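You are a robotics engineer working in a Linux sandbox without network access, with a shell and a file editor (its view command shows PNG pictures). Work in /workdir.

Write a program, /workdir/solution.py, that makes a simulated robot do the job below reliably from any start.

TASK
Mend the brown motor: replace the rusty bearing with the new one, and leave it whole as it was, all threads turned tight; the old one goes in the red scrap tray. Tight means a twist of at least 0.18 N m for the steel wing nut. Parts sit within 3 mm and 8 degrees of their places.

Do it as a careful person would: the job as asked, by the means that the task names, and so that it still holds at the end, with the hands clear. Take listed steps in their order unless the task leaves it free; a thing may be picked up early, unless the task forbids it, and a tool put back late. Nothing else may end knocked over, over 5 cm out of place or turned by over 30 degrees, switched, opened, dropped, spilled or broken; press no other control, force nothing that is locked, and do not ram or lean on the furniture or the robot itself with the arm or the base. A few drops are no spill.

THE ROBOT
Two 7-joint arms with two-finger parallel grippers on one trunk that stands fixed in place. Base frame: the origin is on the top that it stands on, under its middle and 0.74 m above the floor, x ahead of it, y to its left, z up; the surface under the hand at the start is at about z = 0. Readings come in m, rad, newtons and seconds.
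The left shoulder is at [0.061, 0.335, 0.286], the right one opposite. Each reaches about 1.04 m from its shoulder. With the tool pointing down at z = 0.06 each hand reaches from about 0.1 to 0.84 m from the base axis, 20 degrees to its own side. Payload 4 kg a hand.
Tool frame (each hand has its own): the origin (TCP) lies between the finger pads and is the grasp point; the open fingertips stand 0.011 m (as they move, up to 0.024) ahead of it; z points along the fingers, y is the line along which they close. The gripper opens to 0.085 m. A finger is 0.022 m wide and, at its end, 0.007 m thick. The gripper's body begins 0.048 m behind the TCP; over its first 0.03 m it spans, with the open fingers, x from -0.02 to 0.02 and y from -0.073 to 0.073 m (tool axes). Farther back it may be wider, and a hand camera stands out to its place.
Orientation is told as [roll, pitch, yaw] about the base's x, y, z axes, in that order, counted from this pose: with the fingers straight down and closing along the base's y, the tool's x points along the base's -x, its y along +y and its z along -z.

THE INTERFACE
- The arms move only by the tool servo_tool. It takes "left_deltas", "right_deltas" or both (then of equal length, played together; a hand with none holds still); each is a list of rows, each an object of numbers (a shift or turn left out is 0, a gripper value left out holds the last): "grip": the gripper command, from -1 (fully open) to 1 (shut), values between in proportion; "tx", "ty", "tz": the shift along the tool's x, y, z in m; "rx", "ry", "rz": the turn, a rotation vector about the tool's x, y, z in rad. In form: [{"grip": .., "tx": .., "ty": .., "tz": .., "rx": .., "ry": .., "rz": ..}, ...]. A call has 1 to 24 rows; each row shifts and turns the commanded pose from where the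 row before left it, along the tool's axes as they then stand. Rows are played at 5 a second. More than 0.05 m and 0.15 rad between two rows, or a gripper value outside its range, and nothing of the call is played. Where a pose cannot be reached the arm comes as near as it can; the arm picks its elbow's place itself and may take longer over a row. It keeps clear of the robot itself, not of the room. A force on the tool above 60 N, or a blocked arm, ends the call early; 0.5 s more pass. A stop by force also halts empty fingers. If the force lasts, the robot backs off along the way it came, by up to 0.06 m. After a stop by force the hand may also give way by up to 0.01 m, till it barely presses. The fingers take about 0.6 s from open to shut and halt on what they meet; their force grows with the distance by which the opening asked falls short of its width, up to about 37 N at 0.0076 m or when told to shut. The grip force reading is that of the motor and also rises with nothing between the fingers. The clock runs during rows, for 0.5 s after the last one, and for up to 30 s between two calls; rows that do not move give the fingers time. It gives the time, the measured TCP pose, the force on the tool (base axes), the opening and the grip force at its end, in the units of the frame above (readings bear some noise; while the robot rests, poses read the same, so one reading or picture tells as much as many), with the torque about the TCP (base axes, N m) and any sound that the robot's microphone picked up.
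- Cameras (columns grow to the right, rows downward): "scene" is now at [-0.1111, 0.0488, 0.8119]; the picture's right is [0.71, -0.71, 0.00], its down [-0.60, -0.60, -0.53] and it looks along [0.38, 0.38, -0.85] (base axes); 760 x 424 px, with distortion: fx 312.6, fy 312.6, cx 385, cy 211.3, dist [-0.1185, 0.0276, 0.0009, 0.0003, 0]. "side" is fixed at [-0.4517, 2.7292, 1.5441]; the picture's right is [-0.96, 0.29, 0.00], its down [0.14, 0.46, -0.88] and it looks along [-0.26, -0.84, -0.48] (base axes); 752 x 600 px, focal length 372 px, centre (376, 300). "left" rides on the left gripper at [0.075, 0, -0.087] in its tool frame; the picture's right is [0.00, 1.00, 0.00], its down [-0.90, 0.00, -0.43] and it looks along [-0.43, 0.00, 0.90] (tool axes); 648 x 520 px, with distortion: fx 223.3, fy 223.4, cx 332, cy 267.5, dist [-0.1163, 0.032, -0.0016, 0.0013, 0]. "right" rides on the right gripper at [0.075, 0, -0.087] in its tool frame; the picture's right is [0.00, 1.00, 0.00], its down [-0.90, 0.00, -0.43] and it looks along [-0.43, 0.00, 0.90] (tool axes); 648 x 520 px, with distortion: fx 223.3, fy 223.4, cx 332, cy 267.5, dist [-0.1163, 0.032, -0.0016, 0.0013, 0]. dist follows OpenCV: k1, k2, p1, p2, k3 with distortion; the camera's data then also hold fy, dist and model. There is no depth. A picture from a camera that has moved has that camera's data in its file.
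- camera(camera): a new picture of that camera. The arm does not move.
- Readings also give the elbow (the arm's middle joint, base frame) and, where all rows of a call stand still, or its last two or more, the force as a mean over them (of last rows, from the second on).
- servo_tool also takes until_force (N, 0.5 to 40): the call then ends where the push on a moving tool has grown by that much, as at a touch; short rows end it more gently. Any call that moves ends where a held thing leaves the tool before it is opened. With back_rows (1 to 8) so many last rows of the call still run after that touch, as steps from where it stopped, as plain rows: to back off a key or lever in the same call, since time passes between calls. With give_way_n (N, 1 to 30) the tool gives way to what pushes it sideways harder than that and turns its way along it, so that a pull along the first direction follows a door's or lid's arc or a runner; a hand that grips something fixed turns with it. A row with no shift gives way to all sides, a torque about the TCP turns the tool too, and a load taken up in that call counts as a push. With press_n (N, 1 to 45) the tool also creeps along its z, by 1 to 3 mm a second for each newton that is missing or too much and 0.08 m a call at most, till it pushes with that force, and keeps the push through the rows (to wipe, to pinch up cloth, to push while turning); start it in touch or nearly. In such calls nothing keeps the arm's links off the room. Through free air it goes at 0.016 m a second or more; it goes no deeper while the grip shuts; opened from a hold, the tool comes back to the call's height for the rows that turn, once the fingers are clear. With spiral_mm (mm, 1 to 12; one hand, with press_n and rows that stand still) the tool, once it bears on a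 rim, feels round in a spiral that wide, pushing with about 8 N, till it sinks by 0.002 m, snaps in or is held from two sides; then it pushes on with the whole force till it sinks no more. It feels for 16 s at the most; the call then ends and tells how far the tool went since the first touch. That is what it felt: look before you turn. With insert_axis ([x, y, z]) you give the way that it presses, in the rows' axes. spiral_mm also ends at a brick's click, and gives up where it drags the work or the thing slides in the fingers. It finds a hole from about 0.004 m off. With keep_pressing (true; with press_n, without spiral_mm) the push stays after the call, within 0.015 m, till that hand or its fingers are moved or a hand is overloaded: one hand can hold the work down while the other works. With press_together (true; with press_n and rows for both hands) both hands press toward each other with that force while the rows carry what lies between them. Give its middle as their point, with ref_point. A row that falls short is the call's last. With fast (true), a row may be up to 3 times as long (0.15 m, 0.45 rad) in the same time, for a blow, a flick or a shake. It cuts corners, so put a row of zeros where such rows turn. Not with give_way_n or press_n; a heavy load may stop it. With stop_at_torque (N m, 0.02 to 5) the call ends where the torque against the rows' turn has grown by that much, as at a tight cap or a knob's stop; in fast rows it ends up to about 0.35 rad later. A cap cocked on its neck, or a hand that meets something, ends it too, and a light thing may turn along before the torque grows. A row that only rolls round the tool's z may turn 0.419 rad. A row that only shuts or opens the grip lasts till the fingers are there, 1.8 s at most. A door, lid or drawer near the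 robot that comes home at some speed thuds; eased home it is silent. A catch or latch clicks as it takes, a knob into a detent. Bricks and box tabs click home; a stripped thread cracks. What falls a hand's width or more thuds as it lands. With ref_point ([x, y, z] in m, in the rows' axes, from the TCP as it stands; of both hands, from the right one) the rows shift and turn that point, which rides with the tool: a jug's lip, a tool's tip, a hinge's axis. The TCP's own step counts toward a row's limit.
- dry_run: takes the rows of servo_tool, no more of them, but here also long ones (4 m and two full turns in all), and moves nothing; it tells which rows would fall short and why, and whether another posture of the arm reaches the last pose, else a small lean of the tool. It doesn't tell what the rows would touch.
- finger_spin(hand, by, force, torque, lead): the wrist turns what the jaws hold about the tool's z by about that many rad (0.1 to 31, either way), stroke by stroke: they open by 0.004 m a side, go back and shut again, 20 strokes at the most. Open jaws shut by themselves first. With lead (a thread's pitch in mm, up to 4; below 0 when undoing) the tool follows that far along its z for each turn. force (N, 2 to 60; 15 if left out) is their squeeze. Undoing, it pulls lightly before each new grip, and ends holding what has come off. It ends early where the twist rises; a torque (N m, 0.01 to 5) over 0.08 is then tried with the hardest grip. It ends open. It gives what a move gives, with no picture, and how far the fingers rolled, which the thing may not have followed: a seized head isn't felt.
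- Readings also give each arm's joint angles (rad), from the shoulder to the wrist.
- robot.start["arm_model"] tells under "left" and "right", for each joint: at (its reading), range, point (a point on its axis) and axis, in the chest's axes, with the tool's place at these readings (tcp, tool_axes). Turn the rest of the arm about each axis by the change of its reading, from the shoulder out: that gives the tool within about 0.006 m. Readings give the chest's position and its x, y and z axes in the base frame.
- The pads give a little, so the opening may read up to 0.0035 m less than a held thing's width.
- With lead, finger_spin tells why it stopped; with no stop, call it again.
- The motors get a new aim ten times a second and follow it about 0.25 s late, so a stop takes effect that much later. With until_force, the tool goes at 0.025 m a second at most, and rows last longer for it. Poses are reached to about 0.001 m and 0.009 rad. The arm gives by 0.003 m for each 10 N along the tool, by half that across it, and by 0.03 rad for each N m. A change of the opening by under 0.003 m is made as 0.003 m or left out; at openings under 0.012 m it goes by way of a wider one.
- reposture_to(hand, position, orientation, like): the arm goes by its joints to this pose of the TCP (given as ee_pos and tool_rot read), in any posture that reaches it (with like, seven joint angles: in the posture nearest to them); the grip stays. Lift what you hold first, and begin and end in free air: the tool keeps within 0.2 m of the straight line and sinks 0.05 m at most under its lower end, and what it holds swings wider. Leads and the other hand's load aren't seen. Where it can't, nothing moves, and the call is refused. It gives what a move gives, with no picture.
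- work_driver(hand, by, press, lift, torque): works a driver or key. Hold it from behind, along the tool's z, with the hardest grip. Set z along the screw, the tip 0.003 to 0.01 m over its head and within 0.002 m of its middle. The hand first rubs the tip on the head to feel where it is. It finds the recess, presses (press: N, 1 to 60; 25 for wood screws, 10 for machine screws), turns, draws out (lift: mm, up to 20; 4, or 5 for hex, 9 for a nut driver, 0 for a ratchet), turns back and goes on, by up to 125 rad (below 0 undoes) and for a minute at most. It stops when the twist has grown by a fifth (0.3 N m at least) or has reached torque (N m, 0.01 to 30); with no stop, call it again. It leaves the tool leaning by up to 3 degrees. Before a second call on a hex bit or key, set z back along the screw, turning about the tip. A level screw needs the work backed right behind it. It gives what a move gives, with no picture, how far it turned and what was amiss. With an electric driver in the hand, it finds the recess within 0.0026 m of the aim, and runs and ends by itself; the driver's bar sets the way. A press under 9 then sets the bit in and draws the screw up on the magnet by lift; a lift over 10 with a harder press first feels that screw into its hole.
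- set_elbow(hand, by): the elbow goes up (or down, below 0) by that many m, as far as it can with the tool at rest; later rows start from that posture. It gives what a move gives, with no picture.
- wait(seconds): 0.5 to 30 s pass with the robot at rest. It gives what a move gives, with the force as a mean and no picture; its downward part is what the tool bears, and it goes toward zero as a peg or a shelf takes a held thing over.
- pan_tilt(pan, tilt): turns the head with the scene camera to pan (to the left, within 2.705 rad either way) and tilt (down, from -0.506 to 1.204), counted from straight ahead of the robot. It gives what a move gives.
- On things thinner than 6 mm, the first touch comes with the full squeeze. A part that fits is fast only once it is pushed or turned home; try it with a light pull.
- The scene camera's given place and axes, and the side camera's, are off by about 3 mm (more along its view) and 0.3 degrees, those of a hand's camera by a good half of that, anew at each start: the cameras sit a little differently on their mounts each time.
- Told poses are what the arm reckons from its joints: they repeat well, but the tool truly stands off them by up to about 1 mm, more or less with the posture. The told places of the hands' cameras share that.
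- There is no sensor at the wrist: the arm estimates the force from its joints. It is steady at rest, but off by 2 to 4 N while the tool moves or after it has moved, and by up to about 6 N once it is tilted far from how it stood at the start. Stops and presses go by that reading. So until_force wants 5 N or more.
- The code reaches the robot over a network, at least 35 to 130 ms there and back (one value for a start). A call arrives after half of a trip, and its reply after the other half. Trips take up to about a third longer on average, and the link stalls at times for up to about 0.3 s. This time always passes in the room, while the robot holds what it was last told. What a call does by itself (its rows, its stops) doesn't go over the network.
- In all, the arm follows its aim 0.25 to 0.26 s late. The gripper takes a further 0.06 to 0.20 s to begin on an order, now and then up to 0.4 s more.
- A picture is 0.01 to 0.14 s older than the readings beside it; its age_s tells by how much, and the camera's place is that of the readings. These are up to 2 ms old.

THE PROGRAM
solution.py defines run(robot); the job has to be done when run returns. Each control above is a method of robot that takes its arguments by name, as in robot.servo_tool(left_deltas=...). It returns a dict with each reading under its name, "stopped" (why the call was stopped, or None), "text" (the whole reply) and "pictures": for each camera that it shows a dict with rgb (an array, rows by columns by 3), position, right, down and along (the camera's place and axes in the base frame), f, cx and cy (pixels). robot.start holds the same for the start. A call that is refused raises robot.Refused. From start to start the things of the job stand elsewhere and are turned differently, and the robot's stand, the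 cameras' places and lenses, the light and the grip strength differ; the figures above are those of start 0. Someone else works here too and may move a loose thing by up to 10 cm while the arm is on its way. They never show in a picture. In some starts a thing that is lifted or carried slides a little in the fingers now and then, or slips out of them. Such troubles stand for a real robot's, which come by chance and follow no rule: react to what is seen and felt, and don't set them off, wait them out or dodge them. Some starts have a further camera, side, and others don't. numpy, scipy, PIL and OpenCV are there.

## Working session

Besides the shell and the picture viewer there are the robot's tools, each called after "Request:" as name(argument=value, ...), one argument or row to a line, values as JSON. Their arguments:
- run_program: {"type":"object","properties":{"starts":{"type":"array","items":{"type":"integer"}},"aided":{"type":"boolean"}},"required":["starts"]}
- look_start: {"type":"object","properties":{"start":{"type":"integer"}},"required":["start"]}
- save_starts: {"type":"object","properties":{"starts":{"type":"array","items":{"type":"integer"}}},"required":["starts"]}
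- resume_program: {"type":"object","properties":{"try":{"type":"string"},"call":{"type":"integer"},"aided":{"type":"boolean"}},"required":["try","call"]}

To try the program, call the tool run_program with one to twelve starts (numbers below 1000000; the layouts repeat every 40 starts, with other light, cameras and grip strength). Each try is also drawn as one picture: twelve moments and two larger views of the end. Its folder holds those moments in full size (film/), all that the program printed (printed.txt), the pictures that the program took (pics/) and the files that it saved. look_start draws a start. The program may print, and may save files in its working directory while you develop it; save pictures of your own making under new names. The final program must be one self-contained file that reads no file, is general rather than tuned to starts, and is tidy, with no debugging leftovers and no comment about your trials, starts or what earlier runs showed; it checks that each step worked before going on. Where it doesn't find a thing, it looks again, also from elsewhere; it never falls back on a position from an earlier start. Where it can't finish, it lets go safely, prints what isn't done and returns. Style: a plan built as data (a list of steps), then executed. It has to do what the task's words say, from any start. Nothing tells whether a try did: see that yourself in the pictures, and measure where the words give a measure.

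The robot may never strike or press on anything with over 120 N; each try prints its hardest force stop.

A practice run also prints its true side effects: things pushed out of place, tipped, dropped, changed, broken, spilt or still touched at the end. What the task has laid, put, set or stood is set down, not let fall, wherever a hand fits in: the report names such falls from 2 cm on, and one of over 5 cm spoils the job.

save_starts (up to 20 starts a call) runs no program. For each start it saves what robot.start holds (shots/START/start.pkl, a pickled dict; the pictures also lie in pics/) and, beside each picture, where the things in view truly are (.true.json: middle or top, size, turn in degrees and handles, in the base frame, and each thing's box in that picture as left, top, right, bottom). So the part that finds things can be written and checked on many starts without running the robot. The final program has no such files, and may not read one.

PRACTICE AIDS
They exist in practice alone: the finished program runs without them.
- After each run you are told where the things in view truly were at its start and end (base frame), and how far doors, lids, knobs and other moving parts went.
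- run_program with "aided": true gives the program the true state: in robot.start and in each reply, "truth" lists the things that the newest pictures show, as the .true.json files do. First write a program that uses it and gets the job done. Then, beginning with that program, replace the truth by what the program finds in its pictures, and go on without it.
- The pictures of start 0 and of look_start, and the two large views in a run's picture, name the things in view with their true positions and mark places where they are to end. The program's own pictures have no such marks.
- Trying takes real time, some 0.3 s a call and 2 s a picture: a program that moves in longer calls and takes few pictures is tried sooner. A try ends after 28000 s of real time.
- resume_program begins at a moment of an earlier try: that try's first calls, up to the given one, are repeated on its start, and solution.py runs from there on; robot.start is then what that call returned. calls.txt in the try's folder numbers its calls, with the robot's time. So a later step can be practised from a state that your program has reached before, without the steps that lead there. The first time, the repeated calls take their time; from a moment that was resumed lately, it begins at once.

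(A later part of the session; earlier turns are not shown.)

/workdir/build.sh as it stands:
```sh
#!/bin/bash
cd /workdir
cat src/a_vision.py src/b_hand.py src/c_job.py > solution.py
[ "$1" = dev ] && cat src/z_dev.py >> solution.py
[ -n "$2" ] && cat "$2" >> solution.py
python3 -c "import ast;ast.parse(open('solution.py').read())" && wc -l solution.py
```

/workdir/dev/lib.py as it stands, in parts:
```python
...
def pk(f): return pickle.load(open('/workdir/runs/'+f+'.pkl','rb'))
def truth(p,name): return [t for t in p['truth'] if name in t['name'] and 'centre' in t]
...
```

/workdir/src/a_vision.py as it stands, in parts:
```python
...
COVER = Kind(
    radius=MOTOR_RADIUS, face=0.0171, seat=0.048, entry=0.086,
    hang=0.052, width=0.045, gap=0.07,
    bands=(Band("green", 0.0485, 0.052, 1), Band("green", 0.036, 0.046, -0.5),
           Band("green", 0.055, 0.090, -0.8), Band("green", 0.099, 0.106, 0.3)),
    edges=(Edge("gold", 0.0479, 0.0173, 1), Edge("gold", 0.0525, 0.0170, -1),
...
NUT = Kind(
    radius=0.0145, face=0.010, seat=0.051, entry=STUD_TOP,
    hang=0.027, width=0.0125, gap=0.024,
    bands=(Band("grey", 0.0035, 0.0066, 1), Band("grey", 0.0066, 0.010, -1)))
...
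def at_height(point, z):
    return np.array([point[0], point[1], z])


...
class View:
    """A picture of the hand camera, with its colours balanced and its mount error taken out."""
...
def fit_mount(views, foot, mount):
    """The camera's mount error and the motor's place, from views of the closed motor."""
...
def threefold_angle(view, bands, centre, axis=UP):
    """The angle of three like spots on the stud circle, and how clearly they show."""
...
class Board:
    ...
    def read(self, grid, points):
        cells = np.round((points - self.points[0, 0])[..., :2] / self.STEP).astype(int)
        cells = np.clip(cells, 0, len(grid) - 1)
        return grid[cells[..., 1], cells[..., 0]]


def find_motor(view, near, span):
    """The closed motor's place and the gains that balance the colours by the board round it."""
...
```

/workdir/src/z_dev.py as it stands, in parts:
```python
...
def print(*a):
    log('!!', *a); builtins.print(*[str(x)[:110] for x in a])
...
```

```bash
cd /workdir && cat src/c_job.py
```

```text
# ------------------------------------------------------------------ the job

LOOK_HEIGHT, SURVEY_HEIGHT = 0.175, 0.27
LEVEL = 0.07                # a part that leans less than this can go onto the shaft
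TIGHT_TWIST = 0.40          # about twice what is asked for, as the reading is rough


@dataclass
class Part:
    name: str
    kind: Kind
    foot: np.ndarray = None     # where it was last seen or felt


class Job:
    def __init__(self, robot):
        self.hand = Hand(robot)
        self.parts = {name: Part(name, kind) for name, kind in PARTS.items()}
        self.home = self.hand.easy_yaw      # the yaw with the wrist in the middle of its range
        self.motor = self.board = self.tray = self.stud_angle = None
        self.load = None                    # the part in the hand
        self.load_pose = None               # its foot and axis in the tool frame

    # ---- moving

    @property
    def hang(self):
        """How far the lowest point of hand and load lies under the TCP."""
        return self.load_pose.foot[2] if self.load else Hand.FINGER_TIP

    def on_motor(self, foot):
        return apart(foot, self.motor) < MOTOR_RADIUS and foot[2] > BOARD_TOP + 0.025

    def clear_heights(self, path):
        """The TCP heights at which hand and load pass over everything along a path."""
        if self.motor is None:
            return path[:, 2]
        blocks = [(self.motor, MOTOR_RADIUS + 0.006, 0.075), (self.motor, 0.008, SHAFT_TOP)]
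        blocks += [(part.foot, part.kind.radius, part.foot[2] + max(part.kind.hang, 0.024))
                   for part in self.parts.values() if part is not self.load and part.foot is not None]
        width = max(0.06, self.load.kind.radius if self.load else 0) + 0.01
        tops = np.full(len(path), TRAY_RIM)
        for centre, radius, top in blocks:
            near = apart(path, centre) < radius + width
            near = np.convolve(near, np.ones(3))[1:-1] > 0
            tops[near] = np.maximum(tops[near], top)
        return np.maximum(path[:, 2], tops + self.hang + 0.012)

    def travel(self, goal, yaw, lean_for=None):
        """Rise clear, turn, pass over what is in the way, and come down to the goal."""
        hand = self.hand
        spacing = 0.02 if self.load else 0.035
        path = np.linspace(hand.place, goal, 2 + int(apart(hand.place, goal) / spacing))
        path[:, 2] = self.clear_heights(path)
        hand.rise_to(path[0, 2], 0.012 if self.load else Hand.ROW_SHIFT)
        self.check_load()
        if abs(yaw - hand.yaw) > 0.4:
            hand.turn_to(yaw)
        axes = hand.axes_for(goal if lean_for is None else lean_for, yaw)
        poses = [(point, hand.axes_for(point, yaw)) for point in path[1:]] + [(goal, axes)]
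        hand.go(hand.rows_through(poses, 0.025 if self.load else Hand.ROW_SHIFT) + [{}, {}])
        self.check_load()
        return axes

    def check_load(self):
        if self.load:
            self.load.foot = self.hand.place + self.hand.axes @ self.load_pose.foot
            if self.hand.opening < self.load.kind.width - 0.005:
                part, self.load = self.load, None
                self.hand.wait(1.5)
                raise Setback(f"the {part.name} slipped out")

    def open_up(self):
        """Let go of the load where it stands, and rise clear of it."""
        self.check_load()
        part, self.load = self.load, None
        self.hand.grip(part.kind.gap)
        self.hand.rise_to(self.hand.place[2] + 0.03, 0.015)

    # ---- looking

    def look_down(self, point, height=LOOK_HEIGHT):
        """A view from straight above the point."""
        self.travel(at_height(point, height) + polar(Hand.CAMERA_OUT, self.home), self.home)
        view = self.hand.view()
        if self.board:
            self.board.update(view)
        return view

    def survey_points(self):
        return [self.board.point(along, BOARD_MIDDLE[1]) for along in (-0.16, 0.16)]

    def stud(self, index):
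        return self.motor + polar(STUD_CIRCLE, self.stud_angle + index * THIRD)

    def measure_motor(self, view):
        """The motor stands loose and may have been nudged: find its axis again."""
        cover = self.parts["cover"]
        kind = COVER if cover is not self.load and self.seated(cover) else MOTOR
        rough = best_match([view], kind.bands, kind.face, at_height(self.motor, kind.seat), 0.02, 0.001)
        pose = fit_edges([view], kind.edges, rough, 2)
        if pose.score < 0.3:
            raise Setback("the motor is not to be seen where it was")
        self.motor = at_height(pose.foot, 0)

    def measure_studs(self, view, bands, height):
        angle, clearness = threefold_angle(view, bands, at_height(self.motor, height))
        if clearness < 0.1:
            raise Setback("the studs are not to be seen")
        self.stud_angle = nearest_alike(angle, self.stud_angle or angle, THIRD)

    def seated(self, part):
        return (apart(part.foot, self.motor) < 0.004) and abs(part.foot[2] - part.kind.seat) < 0.003

    def may_lie(self, part, feet):
        """Where a part can be: on or beside the board, or on the motor."""
        off_axis = apart(feet, self.motor)
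        raised = feet[..., 2] > BOARD_TOP + 0.02
        possible = np.where(raised, off_axis < MOTOR_RADIUS, off_axis > 0.09)
        if part.kind is NUT:
            possible &= off_axis > 0.025
            for other in self.parts.values():
                if other.kind is NUT and other is not part:
                    possible &= apart(feet, other.foot) > 0.016
        return possible & (self.board.inset(feet) > -0.04)

    def sight(self, part, view, span):
        """The likeliest place of a part in a view from above."""
        kind = part.kind
        heights = sorted({BOARD_TOP, MOTOR.seat, STUD_TOP, kind.seat})
        return best_match([view], kind.bands, kind.face, view.place, span, 0.001, heights,
                          allowed=lambda feet: self.may_lie(part, feet))

    def examine(self, part, guess, view):
        """The pose of a part from two sides, or None if it is not there."""
        kind = part.kind
        if apart(view.place, guess) > 0.03:
            view = self.look_down(guess)
        views = [view, self.look_down(guess + polar(-0.07, self.home))]
        pose = best_match(views, kind.bands, kind.face, guess, 0.025, 0.001,
                          np.arange(0.001, max(kind.seat, STUD_TOP) + 0.01, 0.004))
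        middle = pose.foot
        for axes in (TILTED_AXES if kind is NEW_BEARING else [UP], None):
            pose = best_match(views, kind.bands, kind.face, middle, 0.004, 0.0004,
                              middle[2] + np.arange(-0.003, 0.0031, 0.001 if axes is None else 0.003),
                              axes or [pose.axis])
            middle = pose.foot + kind.face * (pose.axis - UP)
        if pose.score < kind.clear_score:
            return None
        if kind.edges:
            pose = fit_edges(views, kind.edges, pose, 5)
            return pose if pose.score > 0.45 else None
        return pose

    def locate(self, part):
        """Find a part: first where it was last, then all over the board."""
        outlooks = [(part.foot, LOOK_HEIGHT, 0.12)] if part.foot is not None else []
        outlooks += [(point, SURVEY_HEIGHT, 0.22) for point in self.survey_points()]
        outlooks += [(self.board.point(along, across), LOOK_HEIGHT, 0.15)
                     for along in (-0.15, 0.0, 0.2) for across in (0.12, -0.12)]
        for point, height, span in outlooks:
            view = self.look_down(point, height)
            guess = self.sight(part, view, span)
            pose = guess.score > 0.6 * part.kind.clear_score and self.examine(part, guess.foot, view)
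            if pose:
                part.foot = pose.foot
                return pose
        raise Setback(f"the {part.name} is not to be found")

    def locate_tray(self):
        outlooks = [(self.tray, 0.2)] if self.tray is not None else []
        for point, height in outlooks + [(point, SURVEY_HEIGHT) for point in self.survey_points()]:
            view = self.look_down(point, height)
            self.tray = find_tray(view, view.place, 0.3)
            if self.tray is not None:
                return view
        raise Setback("the red tray is not to be found")

    def inspect_load(self):
        """See how the load sits in the fingers; tell whether it is level with the tool."""
        hand, kind = self.hand, self.load.kind
        view = hand.view()
        view.shows_hand = True
        foot, axis = hand.place + hand.axes @ self.load_pose.foot, hand.axes @ self.load_pose.axis
        rough = best_match([view], kind.bands, kind.face, foot, 0.012, 0.0006,
                           foot[2] + np.arange(-0.012, 0.0061, 0.002), [axis])
        pose = fit_edges([view], kind.edges, rough, 5)
        if pose.score < 0.3:
            return view, False
        self.load_pose = Pose(hand.axes.T @ (pose.foot - hand.place), hand.axes.T @ pose.axis, pose.score)
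        return view, tilt_of(-self.load_pose.axis) < LEVEL

    # ---- taking and laying down

    def discs(self, but):
        """Centres and radii of the motor and of the parts other than this one."""
        return [(self.motor, MOTOR_RADIUS + 0.005)] + [
            (part.foot, part.kind.radius) for part in self.parts.values()
            if part is not but and part.foot is not None]

    def free_spot(self, part, reserved=()):
        """A bare place on the board for a part, near where it is and easy to reach."""
        board, kind = self.board, part.kind
        points = board.points
        room = board.room(self.discs(part) + list(reserved))
        margin = 0.004 if kind is COVER else max(0.03, kind.gap / 2 + 0.02 - kind.radius)
        spare = room - kind.radius - margin
        inset = board.inset(points) - (0.7 * kind.radius if kind is COVER else kind.radius + 0.03)
        reach = apart(points, self.hand.shoulder)
        merit = (np.minimum(spare, 0.02) + 0.5 * np.minimum(inset, 0.03) - 0.1 * apart(points, part.foot)
                 + 5 * np.minimum(spare, 0) + 3 * np.minimum(inset, 0)
                 - 3 * np.maximum(0.31 - reach, 0) - 1.5 * np.maximum(reach - 0.67, 0))
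        index = np.unravel_index(merit.argmax(), merit.shape)
        if room[index] < kind.radius or inset[index] < -0.02:
            raise Setback(f"there is no room for the {part.name}")
        return points[index]

    def grip_yaw(self, part, pose):
        """The yaw that keeps the fingers off the neighbours and across a leaning part's slope."""
        if part.kind is COVER or self.seated(part):
            return self.home
        yaws = self.home + np.arange(-1.9, 1.91, 0.05)
        room = self.board.room(self.discs(part), but=(pose.foot, part.kind.radius + 0.004))
        fingers = np.stack([pose.foot + polar(side * (part.kind.gap / 2 + out), yaws + np.pi / 2)
                            + polar(along, yaws)
                            for side in (1, -1) for out in (0, 0.012, 0.025) for along in (-0.011, 0, 0.011)])
        clearance = np.minimum(self.board.read(room, fingers).min(0), 0.012)
        slope = np.abs(polar(1, yaws + np.pi / 2) @ pose.axis) * (tilt_of(pose.axis) > LEVEL)
        overhang = np.maximum(-self.board.inset(pose.foot - polar(Hand.CAMERA_OUT, yaws)), 0)
        return yaws[np.argmax(clearance - 0.1 * slope - 0.03 * overhang - 0.001 * np.abs(yaws - self.home))]

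    def close_on(self, part, pose, yaw):
        """Come down round a part and take hold of it."""
        hand, kind = self.hand, part.kind
        place = pose.foot + kind.face / 2 * (pose.axis - UP) + kind.hang * UP
        floor = BOARD_TOP if self.board.inset(place) > -0.017 else 0.0
        place[2] = max(place[2], floor + Hand.FINGER_TIP)
        hand.grip(kind.gap)
        above = place + 0.025 * UP
        axes = self.travel(above, yaw, lean_for=place)
        hand.settle(above, axes)
        if hand.feel_down(place[2], 0.005, force=8):
            if hand.place[2] > place[2] + 0.003:
                raise Setback(f"the fingers met something beside the {part.name}")
            hand.rise_to(hand.place[2] + 0.003)
        else:
            hand.settle(place, axes)
        hand.grip(kind.squeeze)
        if abs(hand.opening - kind.width) > 0.004:
            hand.grip(kind.gap)
            raise Setback(f"the fingers missed the {part.name}")
        self.note_load(part, pose)

    def note_load(self, part, pose):
        to_tool = self.hand.axes.T
        self.load = part
        self.load_pose = Pose(to_tool @ (pose.foot - self.hand.place) * [1, 0, 1], to_tool @ pose.axis, 0)

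    def take(self, part):
        pose = self.locate(part)
        self.close_on(part, pose, self.grip_yaw(part, pose))

    def lay_down(self, spot, yaw):
        """Lower the load onto a spot till it bears, and let go."""
        hand, kind = self.hand, self.load.kind
        place = spot + self.hang * UP
        droop = kind.radius * np.sin(tilt_of(hand.axes_for(place, yaw) @ self.load_pose.axis))
        self.travel(place + (droop + 0.018) * UP, yaw, lean_for=place)
        touched = hand.feel_down(place[2] - 0.012, 0.003)
        self.check_load()
        if not touched or hand.place[2] > place[2] + droop + 0.014:
            raise Setback(f"the {self.load.name} does not come to rest on its spot")
        part = self.load
        self.open_up()
        part.foot = np.array(spot)

    def park(self):
        """Lay the load on the board, leaving room for the cover if that is still to come."""
        cover = self.parts["cover"]
        coming = cover is not self.load and self.on_motor(cover.foot)
        reserved = [(self.free_spot(cover), COVER.radius)] if coming else []
        self.lay_down(self.free_spot(self.load, reserved), self.home)

    # ---- the steps

    def survey(self):
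        """Find the motor, calibrate the camera on it, and map the board."""
        hand = self.hand
        start = hand.place
        for shift in [np.zeros(3)] + list(polar(0.15, self.home + np.pi + np.array([0, 1.3, -1.3]))):
            self.travel(at_height(start + shift, max(start[2], 0.3)), self.home)
            view = hand.view()
            self.motor, gains = find_motor(view, view.place, 0.35)
            if self.motor is not None:
                break
        else:
            raise Setback("the motor is not to be found")
        hand.gains = hand.gains * gains
        views = [self.look_down(self.motor, 0.3)]
        self.home = hand.yaw + hand.wrist
        for turn in (-2.35, -0.8, 0.8, 2.35):
            self.travel(at_height(self.motor, LOOK_HEIGHT), self.home + turn)
            views.append(hand.view())
        views.append(self.look_down(self.motor))
        mount, self.motor, miss = fit_mount(views, at_height(self.motor, COVER.seat), hand.mount)
        if miss > 0.6:
            raise Setback("the views of the motor do not agree")
        hand.mount = mount
        self.board = Board(self.motor, views)
        self.measure_studs(views[-1], NUT.bands, NUT.seat + NUT.face)
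        for part in self.parts.values():
            if part.kind is not NEW_BEARING:
                part.foot = at_height(self.motor, part.kind.seat)
        for index, name in enumerate(NUT_NAMES):
            self.parts[name].foot = at_height(self.stud(index), NUT.seat)
        self.map_board()

    def map_board(self):
        for point in self.survey_points():
            self.look_down(point, SURVEY_HEIGHT)

    def take_off(self, name):
        part = self.parts[name]
        self.take(part)
        self.park()
        if self.on_motor(self.locate(part).foot):
            raise Setback(f"the {name} is still on the motor")

    def scrap(self, name):
        part = self.parts[name]
        self.locate_tray()
        self.take(part)
        outward = at_height(self.tray - self.hand.shoulder, 0)
        yaw = nearest_alike(np.arctan2(outward[1], outward[0]), self.home, np.pi)
        self.travel(at_height(self.tray, 0.16) + 0.03 * polar(1, yaw), yaw)
        tray = find_tray(self.hand.view(), self.tray, 0.2)
        if tray is None:
            self.locate_tray()
        self.tray = self.tray if tray is None else tray
        self.lay_down(self.tray + 0.008 * outward / np.linalg.norm(outward), yaw)
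        view = self.locate_tray()
        seen = best_match([view], part.kind.bands, part.kind.face, self.tray, 0.04, 0.001)
        if seen.score < part.kind.clear_score:
            raise Setback(f"the {name} is not to be seen in the tray")
        part.foot = seen.foot

    def take_level(self, part):
        """Take a part; if it leans in the fingers, lay it flat and take it again."""
        for _ in range(3):
            self.take(part)
            self.travel(self.hand.place + 0.04 * UP, self.hand.yaw)
            if self.inspect_load()[1]:
                return
            self.park()
        raise Setback(f"the {part.name} does not sit level in the fingers")

    def hold_over_shaft(self, yaw):
        """Bring the load's bore over the shaft and the cover's holes over the studs."""
        hand, kind = self.hand, self.load.kind
        high = at_height(self.motor, SHAFT_TOP + 0.012 + self.hang)
        self.travel(high, yaw)
        view, level = self.inspect_load()
        if not level:
            raise Setback(f"the {self.load.name} has shifted in the fingers")
        if kind is COVER:
            foot, axis = hand.place + hand.axes @ self.load_pose.foot, hand.axes @ self.load_pose.axis
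            holes, clearness = threefold_angle(view, HOLE_BANDS, foot + 0.0015 * axis, axis)
            if clearness < 0.05:
                raise Setback("the cover's holes are not to be seen")
            yaw = hand.yaw + nearest_alike(self.stud_angle - holes, 0, THIRD)
        else:
            self.measure_motor(view)
        axes = hand.axes_for(high, yaw)
        for height in (SHAFT_TOP + 0.012, kind.entry + 0.006):
            hand.settle(at_height(self.motor, height) - axes @ self.load_pose.foot, axes)

    def slide_home(self):
        """Lower the load along the shaft onto its seat, feeling for the way where it catches."""
        hand, kind = self.hand, self.load.kind
        yaw, nudges = hand.yaw, [0.012, -0.012, 0.024, -0.024, 0.038, -0.038]
        stages = [(kind.entry - 0.006, 0.002), (max(kind.seat, STUD_TOP) + 0.005, 0.005), (kind.seat - 0.008, 0.002)]
        for _ in range(9):
            for height, step in stages:
                if hand.place[2] > height + self.hang + 0.001 and hand.feel_down(height + self.hang, step):
                    break
            self.check_load()
            foot = self.load.foot[2]
            if foot < kind.seat + 0.003:
                return
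            if kind is COVER and abs(foot - STUD_TOP) < 0.004:
                if not nudges:
                    break
                hand.rise_to(STUD_TOP + 0.004 + self.hang)
                place = at_height(self.motor, STUD_TOP + 0.004)
                axes = hand.axes_for(hand.place, yaw + nudges.pop(0))
                hand.settle(place - axes @ self.load_pose.foot, axes)
            else:
                hand.feel_round()
                self.check_load()
                if self.load.foot[2] > foot - 0.002:
                    break
        raise Setback(f"the {self.load.name} does not go down onto its seat")

    def put_on(self, name):
        part = self.parts[name]
        view = self.look_down(self.motor)
        self.measure_motor(view)
        if part.kind is COVER and not self.on_motor(part.foot):
            self.measure_studs(view, STUD_BANDS, STUD_TOP - 0.003)
        if part.foot is None or not self.on_motor(part.foot) or not self.seated_as_seen(part):
            self.take_level(part)
            self.hold_over_shaft(self.home)
            self.slide_home()
            self.open_up()
            if not self.seated_as_seen(part):
                raise Setback(f"the {name} is not on its seat")

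    def seated_as_seen(self, part):
        return tilt_of(self.locate(part).axis) < LEVEL and self.seated(part)

    def nut_from_above(self, nut, view, near):
        """The pose of an upright nut close to near, and the yaw to take it with."""
        pose = best_match([view], NUT.bands, NUT.face, near, 0.004, 0.0002)
        if pose.score < NUT.clear_score:
            return None, None
        return pose, nearest_alike(wing_angle(view, pose.foot), self.home, np.pi)

    def grip_nut_on_stud(self, nut):
        """Take hold of a nut on its stud; tell whether it is there."""
        stud = self.stud(NUT_NAMES.index(nut.name))
        view = self.look_down(stud)
        self.measure_motor(view)
        height = np.clip(nut.foot[2], NUT.seat, NUT.seat + THREAD_LENGTH)
        pose, yaw = self.nut_from_above(nut, view, at_height(self.stud(NUT_NAMES.index(nut.name)), height))
        if pose:
            self.close_on(nut, pose, yaw)
            self.load = None
        return bool(pose)

    def stroke(self, nut, turn, step=Hand.ROW_ROLL, **options):
        """Turn the held nut, counter-clockwise for a turn over zero; tell whether that was stopped."""
        hand, yaw = self.hand, self.hand.yaw
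        stopped = hand.play(hand.roll_rows(turn, step), **options)
        nut.foot[2] += THREAD_PITCH * (hand.yaw - yaw) / (2 * np.pi)
        if abs(hand.opening - NUT.width) > 0.004:
            raise Setback(f"the fingers lost the {nut.name}")
        return stopped

    def regrip(self, nut, turn):
        """Go back over the wings by half a turn and take hold at the nut's new height."""
        hand, lift = self.hand, 0.018
        height = np.clip(nut.foot[2], NUT.seat, NUT.seat + THREAD_LENGTH) + NUT.hang
        hand.go([hand.grip_row(NUT.gap), {"tz": -lift}] + hand.roll_rows(turn)
                + [{"tz": float(lift + hand.place[2] - height)}, {}, hand.grip_row(0)])

    def comes_off(self):
        """Try the held nut with a light pull."""
        hand, height = self.hand, self.hand.place[2]
        hand.go([{"tz": -0.004}, {}])
        free = hand.place[2] - height > 0.0025
        if not free:
            hand.go([{"tz": 0.004}])
        return free

    def unscrew(self, name):
        hand, nut = self.hand, self.parts[name]
        if not self.grip_nut_on_stud(nut):
            return self.take_off_stray(nut)
        turn = self.home + np.pi / 2 - hand.yaw
        for _ in range(24):
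            if self.stroke(nut, turn):
                raise Setback(hand.reading["stopped"])
            height = hand.place[2]
            if nut.foot[2] > NUT.seat + 0.8 * THREAD_LENGTH and self.comes_off():
                self.note_load(nut, Pose(hand.place - (height - NUT.seat - THREAD_LENGTH) * UP, UP, 0))
                return self.park()
            turn = np.pi
            self.regrip(nut, -turn)
        raise Setback(f"the {name} does not come off")

    def take_off_stray(self, nut):
        if self.on_motor(self.locate(nut).foot):
            self.take_nut(nut)
            self.park()

    def take_nut(self, nut):
        foot = self.locate(nut).foot
        foot[2] = foot[2] if self.on_motor(foot) else BOARD_TOP
        pose, yaw = self.nut_from_above(nut, self.look_down(foot), foot)
        if not pose:
            raise Setback(f"the {nut.name} is not where it was seen")
        self.close_on(nut, pose, yaw)

    def set_on_stud(self, name):
        hand, nut, index = self.hand, self.parts[name], NUT_NAMES.index(name)
        view = self.look_down(self.stud(index))
        self.measure_motor(view)
        stud = best_match([view], STUD_BANDS, 0, at_height(self.stud(index), STUD_TOP), 0.004, 0.0001)
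        if stud.score < 0.06:
            raise Setback(f"the stud of the {name} is not to be seen")
        self.take_nut(nut)
        yaw = hand.yaw
        axes = self.travel(stud.foot + (0.01 + self.hang) * UP, yaw)
        for along, across in NUT_TRIES:
            hand.settle(stud.foot + 0.003 * UP + axes @ ([along, across, 0] - self.load_pose.foot), axes)
            hand.feel_down(NUT.seat + THREAD_LENGTH - 0.004 + self.hang, 0.0015, force=5)
            self.check_load()
            if abs(nut.foot[2] - NUT.seat - THREAD_LENGTH) < 0.003:
                self.open_up()
                nut.foot = at_height(stud.foot, NUT.seat + THREAD_LENGTH)
                return
            hand.rise_to(STUD_TOP + 0.003 + self.hang)
        raise Setback(f"the {name} does not go onto its stud")

    def tighten(self, name):
        hand, nut = self.hand, self.parts[name]
        if not self.grip_nut_on_stud(nut):
            self.set_on_stud(name)
            raise Setback(f"the {name} was not on its stud")
        turn = self.home - np.pi / 2 - hand.yaw
        for _ in range(20):
            step = Hand.ROW_ROLL if nut.foot[2] > NUT.seat + 0.001 else 0.14
            if self.stroke(nut, turn, step, stop_at_torque=0.33) or hand.twist > TIGHT_TWIST:
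                if self.pull_tight(nut):
                    break
            turn = nearest_alike(0, self.home + np.pi / 2 - hand.yaw, np.pi)
            self.regrip(nut, turn)
            turn = self.home - np.pi / 2 - hand.yaw
        else:
            raise Setback(f"the {name} does not get tight")
        hand.grip(NUT.gap)
        hand.rise_to(hand.place[2] + 0.03, 0.015)
        if nut.foot[2] > NUT.seat + 0.0012:
            raise Setback(f"the {name} jams before it is down")
        nut.foot[2] = NUT.seat

    def pull_tight(self, nut):
        """Turn on in small steps till several readings agree that the nut is tight."""
        twists = [self.hand.twist]
        for _ in range(14):
            self.stroke(nut, -0.06)
            twists.append(self.hand.twist)
            if len(twists) >= 3 and np.mean(twists[-3:]) > TIGHT_TWIST:
                return True
            if len(twists) >= 5 and np.mean(twists) < 0.1:
                break
        return False

    def recover(self):
        """Get back to an empty hand, clear of the work."""
        hand = self.hand
        hand.wait(0.5)
        self.check_load()
        if self.load:
            self.park()
        elif hand.place[2] < LOOK_HEIGHT:
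            hand.grip(min(hand.opening + 0.012, Hand.FULL_OPENING))
            hand.rise_to(LOOK_HEIGHT, 0.02)

    def withdraw(self):
        self.hand.rise_to(SURVEY_HEIGHT)


# ------------------------------------------------------------------ the plan

NUT_NAMES = ["first wing nut", "second wing nut", "third wing nut"]
NUT_TRIES = [(0, 0), (0.001, 0), (-0.001, 0), (0, 0.001), (0, -0.001), (0.002, 0), (-0.002, 0)]
PARTS = {"canopy": CANOPY, "cover": COVER, "rusty bearing": RUSTY_BEARING, "new bearing": NEW_BEARING,
         **{name: NUT for name in NUT_NAMES}}

Step = namedtuple("Step", "text action arguments")
PLAN = [
    Step("find the motor", Job.survey, ()),
    Step("take the canopy off", Job.take_off, ("canopy",)),
    *[Step(f"take the {name} off", Job.unscrew, (name,)) for name in NUT_NAMES],
    Step("look for room for the cover", Job.map_board, ()),
    Step("take the cover off", Job.take_off, ("cover",)),
    Step("lay the rusty bearing in the red tray", Job.scrap, ("rusty bearing",)),
    Step("fit the new bearing", Job.put_on, ("new bearing",)),
    Step("put the cover back", Job.put_on, ("cover",)),
    *[step for name in NUT_NAMES for step in (
        Step(f"set the {name} on its stud", Job.set_on_stud, (name,)),
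        Step(f"turn the {name} tight", Job.tighten, (name,)))],
    Step("put the canopy back", Job.put_on, ("canopy",)),
]
TRIES = 5


def carry_out(robot, job, step):
    """Try a step till it has worked; tell whether it has."""
    for _ in range(TRIES):
        try:
            step.action(job, *step.arguments)
            return True
        except (Setback, robot.Refused) as setback:
            print(f"{step.text}: {setback}")
        for _ in range(TRIES):
            try:
                job.recover()
                break
            except (Setback, robot.Refused) as setback:
                print(f"freeing the hand: {setback}")
        else:
            return False
    return False


def run(robot):
    job = Job(robot)
    for index, step in enumerate(PLAN):
        if not carry_out(robot, job, step):
            print("Not done: " + "; ".join(left.text for left in PLAN[index:]) + ".")
            break
    else:
        print("The motor is mended.")
    job.withdraw()
```

```bash
cd /workdir && cat src/z_dev.py; cat dev/lib.py; ls runs runs/010_start4
```

```text
# ================= dev logging (not part of the final program)
import builtins, pickle, time, traceback, os
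_log = open('log.txt', 'w')
_state = {'n': 0, 'pic': 0, 'truth': {}, 'job': None}
def _f(x):
    if isinstance(x, Pose): return f'P({_f(x.foot)} t{np.degrees(tilt_of(x.axis * np.sign(x.axis[2]))):.1f}@{np.degrees(np.arctan2(x.axis[1], x.axis[0])):.0f} s{x.score:.2f})'
    if isinstance(x, Part): return x.name
    if isinstance(x, View): return f'v{x.n}'
    if isinstance(x, np.ndarray) and x.shape == (3,): return '[' + ' '.join(f'{v*1e3:.1f}' for v in x) + ']'
    if isinstance(x, np.ndarray) and x.size > 6: return '.'
    if isinstance(x, (tuple, list)): return '(' + ' '.join(_f(v) for v in x) + ')' if len(x) < 7 and not (x and isinstance(x[0], (Band, Edge))) else '.'
    if isinstance(x, (float, np.floating)): return f'{x:.4f}'
    if callable(x): return '.'
    return str(x)
def log(*a): builtins.print(*a, file=_log, flush=True)
def print(*a):
    log('!!', *a); builtins.print(*[str(x)[:110] for x in a])
class _Proxy:
    def __init__(s, r): s.r = r; s.start = r.start; s.Refused = r.Refused; s.note(r.start)
    def note(s, rep):
        out = []
        tcp = np.array(rep['left_ee_pos'])
        for i, t in enumerate(rep.get('truth') or []):
            if 'centre' not in t or 'board' in t['name']: continue
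            c = np.array(t['centre']); key = t['name']
            L = _state['truth'].setdefault(key, [])
            if key == 'steel wing nut' and len(L) < 3 and all(np.linalg.norm(c - o[0]) > 0.03 for o in L) or not L:
                L.append([c, t['tilt'], c - tcp, t['yaw']]); continue
            o = min(L, key=lambda o: min(np.linalg.norm(c - o[0]), np.linalg.norm(c - tcp - o[2]) + 0.001))
            moved = np.abs(c - o[0]).max() > 0.0011 or abs(t['tilt'] - o[1]) > 1.5
            relm = np.abs(c - tcp - o[2]).max() > 0.0016 or abs(t['tilt'] - o[1]) > 1.5
            if moved and relm or ('motor' in key and 'cover' not in key and abs(t['yaw'] - o[3]) > 0.5):
                out.append(f"{key.split()[0][:3]+key.split()[-1][:3]}{_f(c)}t{t['tilt']}y{t['yaw']:.0f} rel{_f(c - tcp)}")
            if moved or abs(t['yaw'] - o[3]) > 0.5: o[0], o[1], o[3] = c, t['tilt'], t['yaw']
            o[2] = c - tcp
        return ' T:' + ' '.join(out) if out else ''
    def __getattr__(s, name):
        def call(**kw):
            t0 = time.time()
            rep = getattr(s.r, name)(**kw)
            _state['n'] += 1
            if name == 'camera':
                _state['pic'] += 1
                h = _state['job'].hand
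                pic = dict(rep['pictures'][kw['camera']], tcp=rep['left_ee_pos'], rot=rep['left_tool_rot'], opening=rep['left_opening'], truth=rep.get('truth'), mount=h.mount, gains=h.gains)
                pic['png'] = cv2.imencode('.png', pic.pop('rgb'))[1]
                pickle.dump(pic, open(f"v{_state['pic']}.pkl", 'wb'))
                log(f"  #{_state['n']} PIC v{_state['pic']}" + s.note(rep))
                return rep
            rows = kw.get('left_deltas', [])
            opt = ' '.join(f'{k[:6]}={v}' for k, v in kw.items() if k != 'left_deltas')
            extra = [x[:90] for x in rep['text'].split('\n') if x and not x.startswith(('left_', 'right_', 'chest', 'head', 'time', 'pictures', 'left joints allow', 'stopped', 'truth'))]
            st = rep['stopped'] or ''
            st = 'TOUCH' if 'changed by as much' in st else st[:90]
            r = rep['left_tool_rot']
            log(f"  #{_state['n']} {rep['time']:.0f}s {len(rows)}r {opt} {_f(np.array(rep['left_ee_pos']))} r{r[0]*1e3:.0f},{r[1]*1e3:.0f},{r[2]:.3f} F{rep['left_ft_force'][0]:.0f},{rep['left_ft_force'][1]:.0f},{rep['left_ft_force'][2]:.0f} M{rep['left_moment'][2]:.2f} o{rep['left_opening']*1e3:.1f} {st} {extra or ''}" + s.note(rep))
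            return rep
        return call
def _wrap(owner, name, before=False):
    fn = owner[name] if isinstance(owner, dict) else getattr(owner, name)
    def w(*a, **k):
        args = ' '.join(_f(x) for x in a if not isinstance(x, (Job, Hand)))
        if before: log(f' >{name} {args}')
        r = fn(*a, **k)
        if not before: log(f' ={name} {args} -> {_f(r)}')
        return r
    if isinstance(owner, dict): owner[name] = w
    else: setattr(owner, name, w)
_vi = View.__init__
def _vinit(s, *a): _vi(s, *a); s.n = _state['pic']
View.__init__ = _vinit
for _n in ('fit_edges', 'best_match', 'fit_mount', 'threefold_angle', 'wing_angle', 'find_tray'): _wrap(globals(), _n)
for _n in ('free_spot', 'grip_yaw', 'comes_off'): _wrap(Job, _n)
for _n in ('close_on', 'lay_down', 'locate', 'hold_over_shaft', 'slide_home', 'recover', 'pull_tight'): _wrap(Job, _n, True)
_wrap(Hand, 'settle', True)
_ji = Job.__init__
def _jinit(s, robot): _ji(s, robot); _state['job'] = s
Job.__init__ = _jinit
_co = carry_out
def carry_out(robot, job, step):
    log(f"STEP {step.text} at call {_state['n']} cpu {time.process_time():.0f}")
    st = {k: v for k, v in job.__dict__.items() if k not in ('hand', 'board', 'parts', 'load', 'load_pose')}
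    st.update(feet={n: p.foot for n, p in job.parts.items()}, mount=job.hand.mount, gains=job.hand.gains, easy=job.hand.easy_yaw, board=job.board and job.board.__dict__['angle'], call=_state['n'])
    pickle.dump(st, open(f'state{PLAN.index(step)}.pkl', 'wb'))
    return _co(robot, job, step)
_run = run
def run(robot):
    t0 = time.time()
    try: _run(_Proxy(robot))
    except Exception:
        log(traceback.format_exc()); builtins.print(traceback.format_exc()[-500:])
    log('real', time.time() - t0)
import sys,pickle,json,glob,os,time
exec(open('/workdir/src/a_vision.py').read())
np.set_printoptions(precision=2,suppress=True,linewidth=200)
def save(ims,cols,f='/workdir/v/a.png'):
    ims=[np.clip(i,0,255).astype(np.uint8) for i in ims]
    ims=[np.dstack([i]*3) if i.ndim==2 else i for i in ims]
    h=max(i.shape[0] for i in ims);w=max(i.shape[1] for i in ims)
    ims=[cv2.copyMakeBorder(i,0,h-i.shape[0]+2,0,w-i.shape[1]+2,0) for i in ims]
    while len(ims)%cols: ims.append(np.zeros_like(ims[0]))
    cv2.imwrite(f,np.vstack([np.hstack(ims[i:i+cols]) for i in range(0,len(ims),cols)])[:,:,::-1])
def startpic(n):
    s=pickle.load(open(f'/workdir/shots/{n}/start.pkl','rb'))
    d=json.load(open(f'/workdir/shots/{n}/pics/000_left.true.json'))
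    return dict(s['pictures']['left'],truth=d if isinstance(d,list) else d.get('things',d))
def pk(f): return pickle.load(open('/workdir/runs/'+f+'.pkl','rb'))
def truth(p,name): return [t for t in p['truth'] if name in t['name'] and 'centre' in t]
def ortho(v,c,half,res,f='rgb'): return v.sample(f,plane_grid(np.array(c,float),UP,int(half/res),res))[::-1]
runs:
002_start1
004_start0
005_start0
006_start0
007_start0
008_start0
008_start1
008_start3
009_start1
010_start10
010_start11
010_start12
010_start13
010_start14
010_start2
010_start4
010_start5
010_start6
010_start7
010_start8
010_start9

runs/010_start4:
b0.pkl
b_grip.pkl
b_held0.pkl
b_held1.pkl
b_held2.pkl
bv0.pkl
bv1.pkl
bv2.pkl
calls.txt
canopy_held.pkl
canopy_low.pkl
canopy_on_board.pkl
film
film.png
log.txt
m0.pkl
m1.pkl
m2.pkl
m3.pkl
over.pkl
pics
printed.txt
solution.py
```

```bash
cd /workdir && cat > dev/t1.py <<'E'
exec(open('/workdir/dev/lib.py').read())
for s in (2,4,5,6,7,8,9,10,11,12,13,14):
    P=[pk(f'010_start{s}/m{i}') for i in range(4)]
    o=pk(f'010_start{s}/over')
    v=View(o,np.zeros(6),np.ones(3))
    t0=time.time()
    m,g=find_motor(v,v.place,0.35)
    if m is None: print(s,'no motor'); continue
    V=[View(p,np.zeros(6),g) for p in [o]+P]
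    mount,mot,miss=fit_mount(V,at_height(m,COVER.seat),np.zeros(6))
    a=[threefold_angle(x,NUT.bands,at_height(mot,NUT.seat+NUT.face)) for x in V]
    nuts=truth(P[0],'nut')
    print(s,mount*1e3,mot*1e3,round(miss,2),[(round(np.degrees(x),1),round(c,2)) for x,c in a],round(time.time()-t0,1))
E
python3 dev/t1.py
```

```text
2 [-0.02  1.15 -0.8   0.57  1.37  0.27] [483.83 554.83   0.  ] 0.16 [(np.float64(75.0), np.float32(0.75)), (np.float64(75.1), np.float32(0.55)), (np.float64(74.9), np.float32(0.83)), (np.float64(74.9), np.float32(0.7)), (np.float64(74.6), np.float32(0.54))] 1.7
4 [-0.69  0.34 -0.79  0.88  0.94  0.54] [484.79 554.51   0.  ] 0.14 [(np.float64(75.0), np.float32(0.61)), (np.float64(75.1), np.float32(0.47)), (np.float64(74.8), np.float32(0.79)), (np.float64(74.9), np.float32(0.63)), (np.float64(74.6), np.float32(0.43))] 1.2
5 [ 0.36  0.9  -0.07  2.69  6.63 -4.85] [484.62 555.04   0.  ] 0.12 [(np.float64(75.1), np.float32(0.91)), (np.float64(75.3), np.float32(0.66)), (np.float64(75.1), np.float32(1.07)), (np.float64(75.1), np.float32(0.75)), (np.float64(75.0), np.float32(0.59))] 1.2
6 [-0.95  0.62 -5.79 -2.07 -0.4   0.11] [483.98 554.63   0.  ] 0.13 [(np.float64(75.1), np.float32(0.87)), (np.float64(75.1), np.float32(0.62)), (np.float64(74.9), np.float32(1.01)), (np.float64(74.9), np.float32(0.74)), (np.float64(75.0), np.float32(0.58))] 1.4
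7 [ 1.41  2.3   1.46 -4.87  1.57  0.  ] [484.97 555.27   0.  ] 0.13 [(np.float64(74.9), np.float32(0.94)), (np.float64(75.1), np.float32(0.66)), (np.float64(74.9), np.float32(1.08)), (np.float64(74.8), np.float32(0.82)), (np.float64(74.7), np.float32(0.65))] 1.4
8 [0.72 1.56 0.31 0.67 0.43 1.66] [484.4  554.85   0.  ] 0.11 [(np.float64(74.7), np.float32(0.84)), (np.float64(75.1), np.float32(0.61)), (np.float64(74.7), np.float32(0.99)), (np.float64(74.7), np.float32(0.77)), (np.float64(74.5), np.float32(0.62))] 1.1
9 [ 2.38  0.88 -0.38 -0.28  0.05 -3.62] [484.86 554.47   0.  ] 0.21 [(np.float64(75.0), np.float32(0.83)), (np.float64(75.3), np.float32(0.56)), (np.float64(74.9), np.float32(1.0)), (np.float64(75.0), np.float32(0.73)), (np.float64(74.6), np.float32(0.58))] 1.3
10 [ 0.55  0.44 -1.76 -0.88  0.68 -1.53] [485.11 554.83   0.  ] 0.13 [(np.float64(74.9), np.float32(0.78)), (np.float64(75.1), np.float32(0.56)), (np.float64(74.9), np.float32(0.96)), (np.float64(74.7), np.float32(0.7)), (np.float64(74.6), np.float32(0.51))] 1.6
11 [ 2.2   1.06 -1.57 -0.33  3.41 -0.7 ] [520.11 590.31   0.  ] 0.19 [(np.float64(75.1), np.float32(0.52)), (np.float64(75.4), np.float32(0.4)), (np.float64(75.0), np.float32(0.63)), (np.float64(74.9), np.float32(0.59)), (np.float64(74.6), np.float32(0.37))] 1.6
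12 [ 0.52 -0.31 -0.43 -1.81 -3.89  1.55] [483.9  555.11   0.  ] 0.16 [(np.float64(75.1), np.float32(0.97)), (np.float64(75.1), np.float32(0.66)), (np.float64(74.9), np.float32(1.0)), (np.float64(75.0), np.float32(0.82)), (np.float64(75.0), np.float32(0.63))] 1.6
13 [-0.88  0.7   3.76 -0.96 -0.5   3.9 ] [484.56 554.65   0.  ] 0.16 [(np.float64(74.9), np.float32(0.66)), (np.float64(75.1), np.float32(0.49)), (np.float64(74.7), np.float32(0.76)), (np.float64(74.7), np.float32(0.65)), (np.float64(74.5), np.float32(0.52))] 1.5
14 [-0.08  2.35  0.26  2.86  2.65  0.13] [520.51 590.5    0.  ] 0.14 [(np.float64(75.1), np.float32(0.54)), (np.float64(75.7), np.float32(0.45)), (np.float64(75.1), np.float32(0.62)), (np.float64(74.9), np.float32(0.58)), (np.float64(74.6), np.float32(0.38))] 1.5
```

```bash
cd /workdir && ./build.sh dev
```

```text
1228 solution.py
```

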